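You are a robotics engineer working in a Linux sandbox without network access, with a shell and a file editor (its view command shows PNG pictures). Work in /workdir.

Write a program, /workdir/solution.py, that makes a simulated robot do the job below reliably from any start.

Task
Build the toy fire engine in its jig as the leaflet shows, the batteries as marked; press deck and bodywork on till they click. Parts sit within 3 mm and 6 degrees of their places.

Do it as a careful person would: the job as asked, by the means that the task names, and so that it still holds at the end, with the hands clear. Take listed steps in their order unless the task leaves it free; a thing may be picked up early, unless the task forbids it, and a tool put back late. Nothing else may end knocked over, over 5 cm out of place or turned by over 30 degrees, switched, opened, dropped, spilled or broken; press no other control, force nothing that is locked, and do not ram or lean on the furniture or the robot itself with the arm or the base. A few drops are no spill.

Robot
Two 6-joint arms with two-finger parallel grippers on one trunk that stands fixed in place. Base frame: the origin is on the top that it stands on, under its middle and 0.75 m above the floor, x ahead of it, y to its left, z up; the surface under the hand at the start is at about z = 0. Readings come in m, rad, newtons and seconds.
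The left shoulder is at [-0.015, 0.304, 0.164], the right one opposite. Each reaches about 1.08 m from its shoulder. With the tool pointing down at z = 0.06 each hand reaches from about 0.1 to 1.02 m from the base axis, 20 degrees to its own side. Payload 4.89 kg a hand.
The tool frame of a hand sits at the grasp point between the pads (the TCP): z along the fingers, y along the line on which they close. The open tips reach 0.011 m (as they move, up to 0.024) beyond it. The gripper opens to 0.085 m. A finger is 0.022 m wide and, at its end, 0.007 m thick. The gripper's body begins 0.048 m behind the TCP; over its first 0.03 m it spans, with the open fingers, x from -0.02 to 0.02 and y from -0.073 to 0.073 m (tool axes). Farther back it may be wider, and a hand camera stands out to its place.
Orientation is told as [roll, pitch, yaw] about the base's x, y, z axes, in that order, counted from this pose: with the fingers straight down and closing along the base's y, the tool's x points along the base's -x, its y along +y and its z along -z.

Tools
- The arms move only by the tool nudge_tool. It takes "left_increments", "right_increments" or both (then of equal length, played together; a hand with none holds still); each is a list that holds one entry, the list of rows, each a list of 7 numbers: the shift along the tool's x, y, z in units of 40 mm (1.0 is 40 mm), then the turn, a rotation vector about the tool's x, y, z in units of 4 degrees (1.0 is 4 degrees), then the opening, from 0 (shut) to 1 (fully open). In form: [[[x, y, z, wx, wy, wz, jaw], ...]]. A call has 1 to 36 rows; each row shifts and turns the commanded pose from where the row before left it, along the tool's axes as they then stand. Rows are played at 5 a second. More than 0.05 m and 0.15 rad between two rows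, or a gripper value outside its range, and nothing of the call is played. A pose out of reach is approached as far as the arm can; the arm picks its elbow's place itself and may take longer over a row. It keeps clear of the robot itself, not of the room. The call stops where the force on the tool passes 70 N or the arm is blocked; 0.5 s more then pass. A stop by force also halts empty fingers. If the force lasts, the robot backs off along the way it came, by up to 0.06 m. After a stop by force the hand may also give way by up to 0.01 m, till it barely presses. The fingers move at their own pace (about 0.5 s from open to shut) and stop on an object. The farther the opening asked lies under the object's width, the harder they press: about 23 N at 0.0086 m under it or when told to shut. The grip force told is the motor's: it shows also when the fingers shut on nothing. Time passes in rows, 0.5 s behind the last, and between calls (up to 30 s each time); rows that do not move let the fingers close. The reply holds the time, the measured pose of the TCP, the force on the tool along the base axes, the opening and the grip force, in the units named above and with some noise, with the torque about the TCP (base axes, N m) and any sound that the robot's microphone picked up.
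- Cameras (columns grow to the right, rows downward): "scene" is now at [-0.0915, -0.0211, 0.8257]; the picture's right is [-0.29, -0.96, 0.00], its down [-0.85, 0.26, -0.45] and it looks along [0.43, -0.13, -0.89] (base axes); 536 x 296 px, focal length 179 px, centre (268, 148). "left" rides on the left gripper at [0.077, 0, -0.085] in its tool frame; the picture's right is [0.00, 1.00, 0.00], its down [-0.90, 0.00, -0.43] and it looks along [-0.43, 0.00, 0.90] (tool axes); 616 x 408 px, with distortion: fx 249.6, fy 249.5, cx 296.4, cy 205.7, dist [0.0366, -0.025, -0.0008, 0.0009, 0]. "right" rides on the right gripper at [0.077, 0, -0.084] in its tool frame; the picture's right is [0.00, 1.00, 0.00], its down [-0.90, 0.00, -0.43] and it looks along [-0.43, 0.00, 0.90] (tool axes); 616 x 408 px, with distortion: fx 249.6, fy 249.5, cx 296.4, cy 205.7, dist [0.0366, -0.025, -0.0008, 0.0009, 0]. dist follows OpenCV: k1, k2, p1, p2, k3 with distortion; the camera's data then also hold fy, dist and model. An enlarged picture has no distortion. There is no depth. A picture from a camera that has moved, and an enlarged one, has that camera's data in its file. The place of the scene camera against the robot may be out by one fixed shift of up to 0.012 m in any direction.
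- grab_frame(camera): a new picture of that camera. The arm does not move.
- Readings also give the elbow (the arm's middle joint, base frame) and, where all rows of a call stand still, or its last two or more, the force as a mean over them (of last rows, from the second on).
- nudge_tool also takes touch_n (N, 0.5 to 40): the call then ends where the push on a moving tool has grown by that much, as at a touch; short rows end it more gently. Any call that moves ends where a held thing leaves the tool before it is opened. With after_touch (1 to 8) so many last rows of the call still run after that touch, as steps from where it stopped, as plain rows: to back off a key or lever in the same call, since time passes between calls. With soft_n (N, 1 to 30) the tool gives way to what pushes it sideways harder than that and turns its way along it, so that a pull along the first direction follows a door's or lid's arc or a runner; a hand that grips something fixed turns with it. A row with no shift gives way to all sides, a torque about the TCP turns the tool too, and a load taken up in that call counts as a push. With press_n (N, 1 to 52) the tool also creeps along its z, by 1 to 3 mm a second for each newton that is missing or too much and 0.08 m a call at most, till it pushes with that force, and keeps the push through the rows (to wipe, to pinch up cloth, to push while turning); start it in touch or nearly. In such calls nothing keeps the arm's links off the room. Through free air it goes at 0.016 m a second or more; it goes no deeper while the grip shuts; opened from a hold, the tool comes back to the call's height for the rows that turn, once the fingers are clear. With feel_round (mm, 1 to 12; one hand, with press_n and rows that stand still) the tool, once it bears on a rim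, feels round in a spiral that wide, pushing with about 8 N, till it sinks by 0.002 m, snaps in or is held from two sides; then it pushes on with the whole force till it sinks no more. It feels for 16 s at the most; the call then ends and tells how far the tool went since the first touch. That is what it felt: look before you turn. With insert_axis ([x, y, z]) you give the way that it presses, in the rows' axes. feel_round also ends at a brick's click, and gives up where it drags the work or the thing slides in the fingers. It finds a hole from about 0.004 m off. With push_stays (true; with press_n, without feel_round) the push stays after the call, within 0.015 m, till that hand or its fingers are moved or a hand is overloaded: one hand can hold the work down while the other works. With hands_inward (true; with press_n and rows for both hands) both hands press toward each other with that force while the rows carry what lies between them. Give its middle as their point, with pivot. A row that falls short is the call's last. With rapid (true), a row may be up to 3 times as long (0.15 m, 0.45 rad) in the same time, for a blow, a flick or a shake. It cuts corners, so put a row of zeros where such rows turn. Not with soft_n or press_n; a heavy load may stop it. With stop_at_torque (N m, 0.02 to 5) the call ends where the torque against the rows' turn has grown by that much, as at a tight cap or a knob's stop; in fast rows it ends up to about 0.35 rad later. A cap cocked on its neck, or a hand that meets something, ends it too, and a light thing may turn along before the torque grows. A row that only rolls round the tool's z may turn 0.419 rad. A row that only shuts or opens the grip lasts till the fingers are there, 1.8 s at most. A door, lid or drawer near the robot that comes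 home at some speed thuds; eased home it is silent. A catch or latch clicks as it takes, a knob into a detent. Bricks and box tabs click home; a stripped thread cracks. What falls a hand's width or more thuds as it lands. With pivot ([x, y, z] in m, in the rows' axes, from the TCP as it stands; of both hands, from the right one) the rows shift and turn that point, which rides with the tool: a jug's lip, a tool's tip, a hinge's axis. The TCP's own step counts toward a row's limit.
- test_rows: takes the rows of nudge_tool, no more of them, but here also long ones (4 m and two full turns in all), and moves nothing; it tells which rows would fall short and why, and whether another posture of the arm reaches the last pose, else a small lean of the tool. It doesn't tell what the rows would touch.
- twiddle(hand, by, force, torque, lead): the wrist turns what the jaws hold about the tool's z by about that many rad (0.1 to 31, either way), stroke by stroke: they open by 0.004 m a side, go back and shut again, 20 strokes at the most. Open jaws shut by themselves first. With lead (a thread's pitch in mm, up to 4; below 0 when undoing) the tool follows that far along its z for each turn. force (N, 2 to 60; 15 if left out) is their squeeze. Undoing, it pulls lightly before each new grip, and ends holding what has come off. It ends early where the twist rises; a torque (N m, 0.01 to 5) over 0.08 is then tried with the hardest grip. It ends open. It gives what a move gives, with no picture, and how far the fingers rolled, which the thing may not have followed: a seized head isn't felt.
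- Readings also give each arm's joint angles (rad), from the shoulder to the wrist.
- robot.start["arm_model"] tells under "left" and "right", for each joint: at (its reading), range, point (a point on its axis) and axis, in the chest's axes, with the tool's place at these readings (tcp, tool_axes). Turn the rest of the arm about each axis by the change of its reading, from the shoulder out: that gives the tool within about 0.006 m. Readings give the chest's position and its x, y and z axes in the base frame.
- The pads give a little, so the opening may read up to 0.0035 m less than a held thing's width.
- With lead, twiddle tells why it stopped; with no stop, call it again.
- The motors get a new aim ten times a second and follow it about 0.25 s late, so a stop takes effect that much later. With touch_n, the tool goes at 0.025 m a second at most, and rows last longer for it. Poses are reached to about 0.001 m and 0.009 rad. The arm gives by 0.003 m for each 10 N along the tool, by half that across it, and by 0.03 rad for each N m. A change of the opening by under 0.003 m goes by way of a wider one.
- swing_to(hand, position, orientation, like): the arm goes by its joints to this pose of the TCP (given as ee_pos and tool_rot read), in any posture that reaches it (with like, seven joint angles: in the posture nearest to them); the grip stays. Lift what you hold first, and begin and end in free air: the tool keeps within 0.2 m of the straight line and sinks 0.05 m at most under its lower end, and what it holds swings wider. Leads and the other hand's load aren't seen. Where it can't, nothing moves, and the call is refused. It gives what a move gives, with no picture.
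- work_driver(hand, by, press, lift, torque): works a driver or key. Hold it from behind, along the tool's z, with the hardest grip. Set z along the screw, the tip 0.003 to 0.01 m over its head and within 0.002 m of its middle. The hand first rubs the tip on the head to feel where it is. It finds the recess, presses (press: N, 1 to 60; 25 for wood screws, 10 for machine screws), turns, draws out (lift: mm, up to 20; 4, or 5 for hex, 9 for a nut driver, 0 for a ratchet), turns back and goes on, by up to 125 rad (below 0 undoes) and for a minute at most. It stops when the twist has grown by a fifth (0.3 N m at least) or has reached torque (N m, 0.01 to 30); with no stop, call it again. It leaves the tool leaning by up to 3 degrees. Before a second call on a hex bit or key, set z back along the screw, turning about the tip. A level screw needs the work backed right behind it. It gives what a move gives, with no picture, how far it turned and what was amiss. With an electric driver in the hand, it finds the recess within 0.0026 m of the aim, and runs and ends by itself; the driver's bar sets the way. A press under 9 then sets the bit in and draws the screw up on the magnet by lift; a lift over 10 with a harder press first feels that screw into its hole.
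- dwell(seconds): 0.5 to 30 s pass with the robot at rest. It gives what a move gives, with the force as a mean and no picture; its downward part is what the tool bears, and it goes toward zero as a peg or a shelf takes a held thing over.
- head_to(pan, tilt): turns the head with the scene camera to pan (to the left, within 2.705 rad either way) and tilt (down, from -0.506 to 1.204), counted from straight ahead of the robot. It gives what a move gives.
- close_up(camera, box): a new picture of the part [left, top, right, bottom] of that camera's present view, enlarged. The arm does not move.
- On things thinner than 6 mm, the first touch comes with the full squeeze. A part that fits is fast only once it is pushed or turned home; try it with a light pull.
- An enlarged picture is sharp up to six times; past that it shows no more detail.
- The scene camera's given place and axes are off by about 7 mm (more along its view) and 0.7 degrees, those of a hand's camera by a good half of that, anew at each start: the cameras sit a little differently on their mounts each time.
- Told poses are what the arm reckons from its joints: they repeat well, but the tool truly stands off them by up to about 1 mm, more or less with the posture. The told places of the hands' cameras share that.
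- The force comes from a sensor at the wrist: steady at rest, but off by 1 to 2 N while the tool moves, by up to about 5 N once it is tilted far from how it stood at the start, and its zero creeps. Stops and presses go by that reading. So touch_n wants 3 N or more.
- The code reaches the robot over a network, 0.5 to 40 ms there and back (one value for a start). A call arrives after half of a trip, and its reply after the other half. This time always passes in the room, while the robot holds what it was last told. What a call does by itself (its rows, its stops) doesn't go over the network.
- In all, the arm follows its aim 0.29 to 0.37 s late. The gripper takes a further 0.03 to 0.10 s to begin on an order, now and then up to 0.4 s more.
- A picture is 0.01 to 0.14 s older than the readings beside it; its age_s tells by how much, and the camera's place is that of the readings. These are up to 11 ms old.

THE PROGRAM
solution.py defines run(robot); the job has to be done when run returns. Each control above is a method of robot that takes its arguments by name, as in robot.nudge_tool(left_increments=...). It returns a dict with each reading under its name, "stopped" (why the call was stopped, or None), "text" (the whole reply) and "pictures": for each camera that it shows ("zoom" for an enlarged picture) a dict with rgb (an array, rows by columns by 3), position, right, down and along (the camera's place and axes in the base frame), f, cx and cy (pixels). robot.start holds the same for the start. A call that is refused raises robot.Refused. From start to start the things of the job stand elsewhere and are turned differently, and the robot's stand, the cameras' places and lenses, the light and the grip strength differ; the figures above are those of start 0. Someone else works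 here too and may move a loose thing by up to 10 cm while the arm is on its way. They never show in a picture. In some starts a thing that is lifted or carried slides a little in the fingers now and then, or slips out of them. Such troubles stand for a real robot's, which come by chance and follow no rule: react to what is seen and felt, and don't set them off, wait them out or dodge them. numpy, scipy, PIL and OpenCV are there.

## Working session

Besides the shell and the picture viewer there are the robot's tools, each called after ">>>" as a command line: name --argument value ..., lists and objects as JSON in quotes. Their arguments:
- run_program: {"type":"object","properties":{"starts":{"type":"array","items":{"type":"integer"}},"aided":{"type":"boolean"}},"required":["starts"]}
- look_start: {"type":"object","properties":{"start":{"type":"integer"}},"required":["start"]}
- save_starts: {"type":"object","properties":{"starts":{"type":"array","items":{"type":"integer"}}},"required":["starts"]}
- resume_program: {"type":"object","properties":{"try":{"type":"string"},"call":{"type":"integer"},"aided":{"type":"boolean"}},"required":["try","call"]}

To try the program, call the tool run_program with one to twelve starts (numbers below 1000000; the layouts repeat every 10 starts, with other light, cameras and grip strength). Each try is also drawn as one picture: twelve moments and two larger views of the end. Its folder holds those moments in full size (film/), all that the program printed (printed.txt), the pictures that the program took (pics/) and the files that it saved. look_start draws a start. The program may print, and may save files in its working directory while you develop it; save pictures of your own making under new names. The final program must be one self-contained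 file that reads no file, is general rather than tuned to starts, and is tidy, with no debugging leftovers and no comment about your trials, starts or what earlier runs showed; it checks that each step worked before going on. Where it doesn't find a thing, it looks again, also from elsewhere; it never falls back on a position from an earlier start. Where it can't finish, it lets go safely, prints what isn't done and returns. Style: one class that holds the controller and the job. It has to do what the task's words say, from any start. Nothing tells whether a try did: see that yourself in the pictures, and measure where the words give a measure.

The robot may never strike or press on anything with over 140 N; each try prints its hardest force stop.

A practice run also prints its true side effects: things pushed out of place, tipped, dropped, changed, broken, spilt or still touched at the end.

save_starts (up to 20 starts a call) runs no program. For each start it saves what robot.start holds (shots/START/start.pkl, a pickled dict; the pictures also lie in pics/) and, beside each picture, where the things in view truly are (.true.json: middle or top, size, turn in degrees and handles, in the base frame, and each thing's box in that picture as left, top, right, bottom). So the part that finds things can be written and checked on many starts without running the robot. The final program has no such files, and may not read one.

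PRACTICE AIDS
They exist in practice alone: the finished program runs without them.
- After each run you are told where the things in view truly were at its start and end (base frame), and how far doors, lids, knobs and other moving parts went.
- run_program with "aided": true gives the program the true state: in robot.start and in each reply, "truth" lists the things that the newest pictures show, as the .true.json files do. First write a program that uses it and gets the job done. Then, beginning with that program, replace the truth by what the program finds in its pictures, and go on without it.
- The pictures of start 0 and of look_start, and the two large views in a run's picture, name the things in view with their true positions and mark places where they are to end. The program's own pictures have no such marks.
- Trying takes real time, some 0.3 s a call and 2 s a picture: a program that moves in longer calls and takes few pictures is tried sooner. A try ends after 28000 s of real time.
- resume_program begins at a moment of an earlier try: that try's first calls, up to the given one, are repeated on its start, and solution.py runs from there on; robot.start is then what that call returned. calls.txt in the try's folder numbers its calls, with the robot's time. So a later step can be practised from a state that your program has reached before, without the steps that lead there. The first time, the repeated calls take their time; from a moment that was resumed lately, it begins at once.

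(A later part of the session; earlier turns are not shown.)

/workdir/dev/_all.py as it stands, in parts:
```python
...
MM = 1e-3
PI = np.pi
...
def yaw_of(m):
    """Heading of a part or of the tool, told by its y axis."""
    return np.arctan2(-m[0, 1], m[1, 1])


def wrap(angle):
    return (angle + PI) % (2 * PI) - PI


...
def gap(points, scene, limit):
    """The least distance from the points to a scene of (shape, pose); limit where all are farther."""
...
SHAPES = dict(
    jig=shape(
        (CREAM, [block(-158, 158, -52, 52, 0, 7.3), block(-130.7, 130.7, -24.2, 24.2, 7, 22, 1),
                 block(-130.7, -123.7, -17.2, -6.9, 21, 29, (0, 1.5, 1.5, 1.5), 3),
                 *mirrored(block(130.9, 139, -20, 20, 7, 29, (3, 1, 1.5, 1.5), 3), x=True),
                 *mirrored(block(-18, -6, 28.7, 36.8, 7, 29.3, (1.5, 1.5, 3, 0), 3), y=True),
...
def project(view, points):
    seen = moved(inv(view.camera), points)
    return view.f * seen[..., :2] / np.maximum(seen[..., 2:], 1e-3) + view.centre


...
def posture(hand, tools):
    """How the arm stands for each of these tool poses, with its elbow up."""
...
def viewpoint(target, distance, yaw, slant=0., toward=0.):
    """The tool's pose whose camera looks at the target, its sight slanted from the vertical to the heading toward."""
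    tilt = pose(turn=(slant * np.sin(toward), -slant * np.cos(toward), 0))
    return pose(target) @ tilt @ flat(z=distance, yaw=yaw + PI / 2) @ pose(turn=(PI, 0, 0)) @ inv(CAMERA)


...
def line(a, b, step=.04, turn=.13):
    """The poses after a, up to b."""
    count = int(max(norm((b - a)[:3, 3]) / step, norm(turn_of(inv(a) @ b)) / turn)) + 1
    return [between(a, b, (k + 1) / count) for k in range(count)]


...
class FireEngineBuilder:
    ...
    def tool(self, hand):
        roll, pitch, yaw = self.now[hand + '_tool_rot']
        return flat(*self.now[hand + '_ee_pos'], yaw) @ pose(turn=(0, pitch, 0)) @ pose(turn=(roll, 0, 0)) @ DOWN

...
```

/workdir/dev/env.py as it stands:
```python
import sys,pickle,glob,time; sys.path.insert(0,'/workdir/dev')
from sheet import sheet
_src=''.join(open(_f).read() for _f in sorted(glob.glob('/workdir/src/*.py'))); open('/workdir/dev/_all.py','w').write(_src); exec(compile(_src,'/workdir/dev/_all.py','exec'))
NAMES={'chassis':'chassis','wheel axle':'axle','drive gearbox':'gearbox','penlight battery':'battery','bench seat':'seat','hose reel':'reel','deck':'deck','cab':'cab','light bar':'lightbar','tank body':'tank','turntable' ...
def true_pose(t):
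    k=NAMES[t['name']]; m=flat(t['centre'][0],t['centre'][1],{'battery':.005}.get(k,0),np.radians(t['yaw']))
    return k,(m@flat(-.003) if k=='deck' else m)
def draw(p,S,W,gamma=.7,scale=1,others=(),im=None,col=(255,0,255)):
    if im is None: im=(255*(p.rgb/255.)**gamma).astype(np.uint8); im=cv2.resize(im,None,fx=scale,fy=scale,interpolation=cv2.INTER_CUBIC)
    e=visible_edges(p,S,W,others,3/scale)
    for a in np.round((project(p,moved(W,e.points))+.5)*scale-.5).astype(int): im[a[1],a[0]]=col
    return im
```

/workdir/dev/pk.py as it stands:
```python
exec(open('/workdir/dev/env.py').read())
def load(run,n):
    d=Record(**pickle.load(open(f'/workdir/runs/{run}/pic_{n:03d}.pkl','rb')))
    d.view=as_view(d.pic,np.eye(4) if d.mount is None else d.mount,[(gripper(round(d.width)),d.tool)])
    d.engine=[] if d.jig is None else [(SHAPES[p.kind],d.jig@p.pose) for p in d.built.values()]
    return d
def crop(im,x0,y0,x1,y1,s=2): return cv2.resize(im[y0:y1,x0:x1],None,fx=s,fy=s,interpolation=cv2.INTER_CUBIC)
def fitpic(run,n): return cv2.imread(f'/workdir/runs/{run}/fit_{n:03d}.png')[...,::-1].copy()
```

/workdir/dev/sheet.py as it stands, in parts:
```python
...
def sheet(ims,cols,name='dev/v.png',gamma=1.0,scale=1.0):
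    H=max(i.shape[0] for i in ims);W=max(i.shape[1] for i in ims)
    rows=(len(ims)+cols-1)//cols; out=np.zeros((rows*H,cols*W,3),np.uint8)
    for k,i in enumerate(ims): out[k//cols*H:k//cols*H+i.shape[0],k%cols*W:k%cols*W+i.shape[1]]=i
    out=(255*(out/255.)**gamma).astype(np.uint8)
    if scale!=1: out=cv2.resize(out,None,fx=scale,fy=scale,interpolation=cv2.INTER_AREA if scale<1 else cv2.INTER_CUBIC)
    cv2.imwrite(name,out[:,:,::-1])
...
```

View /workdir/dev/v.png

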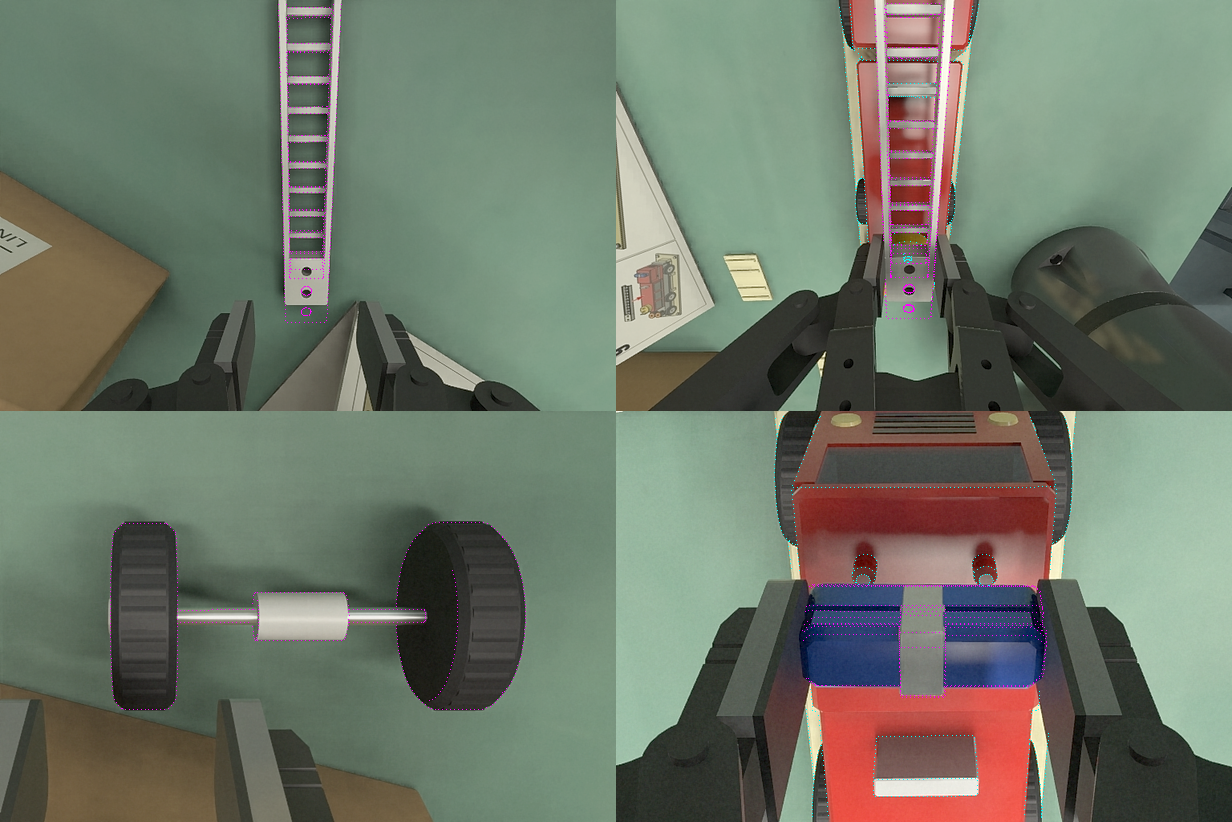

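```bash
cd /workdir; grep -h "leant\|lean" runs/01[34]_*/log.txt | grep -v PICK | wc -l; grep -n "leant" runs/01[34]_*/log.txt | cut -c1-260; for r in runs/014*; do echo $r $(grep -o "so far: [0-9]* N" $r/log.txt | tail -1); done; grep -oh "heard: [^|]*" runs/01[34]_*/log.txt | sort | uniq -c; grep -n "so far" runs/014_start7/log.txt | head -2 | cut -c1-300;  grep -n "pop" runs/01[34]*/log.txt | cut -c1-200
```

```text
6
runs/014_start5/log.txt:333:262 t413.3 nudge l 31  (669.6,15.9,323.9 y76.5) F [-0.3, 1.1, -0.1] w85.2 g0 the left wrist leant on something, up to 30 N | stopped in row 12 (left hand): the force on the tool passed its limit at 70 N (the readings are from after 
runs/014_start7/log.txt:655:477 t724.8 nudge r 13  (219.3,-889.0,94.9 y-21.7) F [-0.8, -0.1, 0.9] w42.3 g0 the right upper arm leant on something, up to 36 N | heard: pop | hardest press of base, trunk or arm so far: 32 N
runs/014_start7/log.txt:659:480 t726.1 nudge r 2  (218.9,-888.3,44.6 y-21.7) F [-0.4, -0.1, 0.9] w42.3 g0 the right upper arm leant on something, up to 30 N | hardest press of base, trunk or arm so far: 32 N
runs/014_start7/log.txt:660:481 t727.8 nudge r 2 {'touch_n': 4} (218.6,-888.0,25.5 y-21.7) F [-0.3, -0.3, 0.8] w42.3 g0 the right upper arm leant on something, up to 6 N | hardest press of base, trunk or arm so far: 32 N
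runs/014_start7/log.txt:661:482 t728.9 nudge r 1  (218.6,-888.0,25.5 y-21.7) F [-0.3, 0.2, 0.6] w26.0 g20 the right upper arm leant on something, up to 4 N | hardest press of base, trunk or arm so far: 32 N
runs/014_start7/log.txt:662:484 t734.7 nudge r 25  (275.0,-427.7,153.2 y-89.7) F [0.1, -0.1, 0.2] w26.0 g20 the right upper arm leant on something, up to 7 N | hardest press of base, trunk or arm so far: 32 N
runs/014_start0
runs/014_start1
runs/014_start3
runs/014_start4
runs/014_start5
runs/014_start6
runs/014_start7 so far: 32 N
runs/014_start9
      1 heard: pop 
     37 heard: snap 
      5 heard: snap, pop 
      1 heard: snap, pop, snap 
      1 heard: thud 
655:477 t724.8 nudge r 13  (219.3,-889.0,94.9 y-21.7) F [-0.8, -0.1, 0.9] w42.3 g0 the right upper arm leant on something, up to 36 N | heard: pop | hardest press of base, trunk or arm so far: 32 N
659:480 t726.1 nudge r 2  (218.9,-888.3,44.6 y-21.7) F [-0.4, -0.1, 0.9] w42.3 g0 the right upper arm leant on something, up to 30 N | hardest press of base, trunk or arm so far: 32 N
runs/013_start1/log.txt:524:367 t509.3 nudge r 6 {'touch_n': 10} (274.6,-223.6,120.3 y89.8) F [-0.6, -0.8, 0.6] w38.0 g23 heard: snap, pop | stopped in row 6 (right hand): TOUCH
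runs/014_start3/log.txt:582:413 t575.4 nudge r 7 {'touch_n': 5} (275.4,48.9,136.4 y89.8) F [-0.2, 0.0, 1.4] w26.0 g39 heard: snap, pop | stopped in row 7 (right hand): TOUCH
runs/014_start4/log.txt:564:394 t536.3 nudge r 7 {'touch_n': 5} (276.1,-251.3,136.0 y-90.1) F [0.1, 0.0, 1.5] w26.0 g36 heard: snap, pop | stopped in row 7 (right hand): TOUCH
runs/014_start6/log.txt:562:400 t540.5 nudge r 7 {'touch_n': 5} (275.9,-250.1,135.6 y91.1) F [-0.4, -0.4, 0.8] w26.1 g41 heard: snap, pop | stopped in row 7 (right hand): TOUCH
runs/014_start7/log.txt:641:467 t714.0 nudge r 7 {'touch_n': 5} (275.0,-593.0,132.0 y-0.5) F [0.0, 0.5, 2.1] w14.0 g19 heard: snap, pop | stopped in row 7 (right hand): TOUCH
runs/014_start7/log.txt:655:477 t724.8 nudge r 13  (219.3,-889.0,94.9 y-21.7) F [-0.8, -0.1, 0.9] w42.3 g0 the right upper arm leant on something, up to 36 N | heard: pop | hardest press of base, trun
runs/014_start7/log.txt:671:487 t739.0 nudge r 7 {'touch_n': 5} (275.8,-427.4,135.8 y-89.7) F [-0.4, -0.3, 1.7] w26.0 g20 heard: snap, pop, snap | hardest press of base, trunk or arm so far: 32 N | st
```

```bash
cd /workdir; export OMP_NUM_THREADS=1 OPENBLAS_NUM_THREADS=1; ls runs/014_start7/film; f(){ awk -v a=$2 -v b=$3 '{n=$1+0; if(n>0)c=n; if(c>=a&&c<=b)print}' runs/$1/log.txt | cut -c1-170; echo; }; f 014_start7 465 479; f 014_start4 392 404; cat > /tmp/a.py <<'E'
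exec(open('/workdir/dev/pk.py').read())
d=load('014_start7',478); print(d.now['right_joint angles'],d.now['right_elbow'])
a=posture('right',d.tool[None]); print({k:np.round(v,3).tolist() for k,v in vars(a).items()})
chain=[a.top + 1.15 * a.inward, a.elbow + a.inward]
pts=np.linspace(chain[0][0],chain[1][0],40)
for (n,p),e in zip(d.built.items(),d.engine): print(n,round(gap(pts,[e],.2)/MM))
for p in d.loose: print(p.kind,round(gap(pts,[(SHAPES[p.kind],p.pose)],.2)/MM))
E
python /tmp/a.py
```

```text
00_0s.png
01_28s.png
02_65s.png
03_102s.png
04_137s.png
05_174s.png
06_217s.png
07_275s.png
08_359s.png
09_500s.png
10_620s.png
11_752s.png
465 close_up right
   fit 465 lightbar d [-1.3, -0.1, -0.0] [0.0, 0.0, 0.0] q 0.45
   fit 465 lightbar d [0.1, -0.2, -2.3] [0.0, -4.3, -0.0] q 0.48
   fit 465 engine d [0.7, 0.5, -0.5] [0.0, 0.0, -0.0] q 0.56
   TRUE held lightbar [-0.2, 0.0, -1.3] yaw 0.0 tilt 1
466 t712.1 nudge r 2 {'touch_n': 6} (275.0,-593.0,138.7 y-0.5) F [-0.5, -0.3, 1.0] w14.0 g20 
  NOTE lightbar entry [0.2, -0.0, 9.0] F [-0.5, -0.3, 1.0]
467 t714.0 nudge r 7 {'touch_n': 5} (275.0,-593.0,132.0 y-0.5) F [0.0, 0.5, 2.1] w14.0 g19 heard: snap, pop | stopped in row 7 (right hand): TOUCH
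  NOTE lightbar down [0.2, -0.0, 2.3] F [0.0, 0.5, 2.1]
468 t715.1 nudge r 1  (275.0,-593.1,132.0 y-0.5) F [-0.5, 0.0, 1.1] w18.8 g0 
469 t716.4 nudge r 3  (275.1,-593.0,172.9 y-0.5) F [-0.1, 0.3, 0.0] w18.8 g0 
471 t717.8 nudge r 3  (269.3,-592.5,207.6 y-0.5) F [-0.8, 0.3, -0.2] w84.8 g0 
472 close_up right
474 t719.9 nudge r 7  (306.9,-557.6,194.6 y-0.3) F [0.8, 0.2, 1.6] w84.8 g0 
475 close_up right
   fit 472 engine d [0.5, 0.2, -0.4] [-0.0, 0.0, 0.2] q 0.52
   fit 475 engine d [0.7, 0.1, 0.0] [-0.0, 0.0, 0.1] q 0.64
   fit 472 475 lightbar d [0.1, 0.3, 0.0] [0.3, 0.9, -0.1] q 0.60
   TRUE seated lightbar [0.8, 0.3, 0.3] yaw 0.4 tilt 0
== ladder (call 475, t 720, wall 964)
  PICK ladder right cost 0.9 lean 0 room 6.0 at (277.9,-911.7,0.0 y-21.8) goal (275.7,-491.3,110.0 y-89.9)
477 t724.8 nudge r 13  (219.3,-889.0,94.9 y-21.7) F [-0.8, -0.1, 0.9] w42.3 g0 the right upper arm leant on something, up to 36 N | heard: pop | hardest press of base, tr
478 close_up right
   rec 478 ladder (277.9,-911.7,0.0 y-21.8) -> (277.5,-911.9,0.1 y-21.9) q 0.63
   TRUE loose ladder [-0.4, -0.3, -0.2] yaw -0.1 tilt 0

392 close_up right
   fit 392 ladder d [-0.2, 0.1, -0.0] [0.0, -0.0, 0.0] q 0.54
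   fit 392 ladder d [-0.1, 0.1, 0.0] [0.0, 0.0, 0.1] q 0.54
   fit 392 engine d [0.4, 0.3, -0.0] [-0.0, -0.0, 0.1] q 0.46
   TRUE held ladder [-0.1, -0.6, -0.3] yaw 0.1 tilt 0
393 t534.2 nudge r 2 {'touch_n': 6} (275.9,-250.9,145.8 y-90.1) F [-0.3, 0.0, 0.7] w26.0 g36 
  NOTE ladder entry [-0.1, 0.1, 10.3] F [-0.3, 0.0, 0.7]
394 t536.3 nudge r 7 {'touch_n': 5} (276.1,-251.3,136.0 y-90.1) F [0.1, 0.0, 1.5] w26.0 g36 heard: snap, pop | stopped in row 7 (right hand): TOUCH
  NOTE ladder down [0.1, -0.3, 0.5] F [0.1, 0.0, 1.5]
395 t537.3 nudge r 1  (276.0,-251.3,135.9 y-90.1) F [-0.1, -0.1, 0.8] w30.7 g0 
396 t538.6 nudge r 3  (275.9,-251.1,178.4 y-90.1) F [0.0, -0.3, 0.3] w30.7 g0 
398 t540.0 nudge r 4  (275.4,-285.6,212.3 y-90.0) F [-0.1, 0.1, 0.2] w84.9 g0 
399 close_up right
401 t542.1 nudge r 7  (310.7,-323.7,199.5 y-90.0) F [0.1, 0.9, 0.4] w84.9 g0 
402 close_up right
   fit 399 engine d [0.3, 0.3, 0.2] [-0.0, -0.0, 0.1] q 0.53
   fit 402 engine d [0.0, 0.1, 0.4] [-0.0, 0.0, 0.2] q 0.39
   fit 399 402 ladder d [0.2, 0.3, 0.3] [-0.3, -0.3, 0.1] q 0.61
   TRUE seated ladder [0.0, 0.1, -0.0] yaw 0.0 tilt 0
404 t547.8 nudge r 16  (454.3,-564.1,360.1 y-20.1) F [0.0, 0.2, 0.3] w84.9 g0 
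calls 404 t 547.8 wall 843

[-1.518, 0.169, 0.0, 2.08, 2.251, 1.569, -1.14] [0.071, -0.491, 0.583]
{'heading': [-1.519], 'radius': [0.495], 'span': [0.414], 'lift': [1.402], 'top': [0.06, -0.42, 0.164], 'inward': [[0.138, 0.007, -0.0]], 'elbow': [[0.064, -0.491, 0.583]], 'wrist': [[0.08, -0.796, 0.337]], 'roll': [1.14]}
jig 145
chassis 127
rear axle 116
middle axle 111
front axle 191
left battery 141
right battery 131
gearbox 131
deck 113
left reel 113
right reel 101
seat 167
tank 74
cab 152
turntable 66
lightbar 182
ladder 200
```

```bash
cd /workdir; export OMP_NUM_THREADS=1 OPENBLAS_NUM_THREADS=1; grep -n "^2[56][0-9]" runs/014_start5/calls.txt | cut -c1-100 | head -14; cat > /tmp/a.py <<'E'
exec(open('/workdir/dev/pk.py').read())
# the wall: where does the mat end, and where did the hand stop
for xyz,yaw in (((.6807,.0198,.3167),134.4),((.6844,.0124,.319),135.1)):
  for toward in np.arange(8)*PI/4:
    for y in np.radians(np.arange(0,360,5)):
        t=viewpoint((.552,.204,.01),.4,y,.4,toward)
        if abs(wrap(yaw_of(t)-np.radians(yaw)))<.05 and norm(t[:3,3]-xyz)<.2: print(np.round(t[:3,3],3),toward)
d=load('014_start5',256); print(np.round(d.tool,2))
ims=[(255*(load('014_start7',n).pic['rgb']/255.)**.7).astype(np.uint8) for n in (354,351)]+[(255*(load('014_start5',n).pic['rgb']/255.)**.7).astype(np.uint8) for n in (239,275)]
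v=load('014_start5',239).view
for x in (.7,.75,.8):
    a=np.round(project(v,np.array([(x,-.3,0),(x,.5,0)]))).astype(int); cv2.line(ims[2],tuple(map(int,a[0])),tuple(map(int,a[1])),(255,0,255),1)
v=load('014_start5',275).view
for x in (.7,.75,.8):
    a=np.round(project(v,np.array([(x,-.6,0),(x,.3,0)]))).astype(int); cv2.line(ims[3],tuple(map(int,a[0])),tuple(map(int,a[1])),(255,0,255),1)
sheet(ims,2,name='/workdir/dev/v.png')
E
python /tmp/a.py
```

```text
250:250 376.7 s nudge_tool
251:251 385.4 s test_rows
252:252 393.1 s nudge_tool
253:253 393.1 s close_up
254:254 405.0 s test_rows
255:255 407.0 s nudge_tool
256:256 407.0 s close_up
257:257 407.1 s test_rows
258:258 409.1 s nudge_tool
259:259 409.2 s test_rows
260:260 410.1 s nudge_tool
261:261 410.4 s test_rows
262:262 413.3 s nudge_tool
263:263 420.2 s nudge_tool
[0.529 0.112 0.286] 1.5707963267948966
[0.611 0.145 0.29 ] 2.356194490192345
[0.529 0.112 0.286] 1.5707963267948966
[0.527 0.11  0.286] 1.5707963267948966
[0.611 0.145 0.29 ] 2.356194490192345
[[ 0.42 -0.65  0.63  0.5 ]
 [-0.63 -0.71 -0.3  -0.06]
 [ 0.65 -0.27 -0.71  0.31]
 [ 0.    0.    0.    1.  ]]
```

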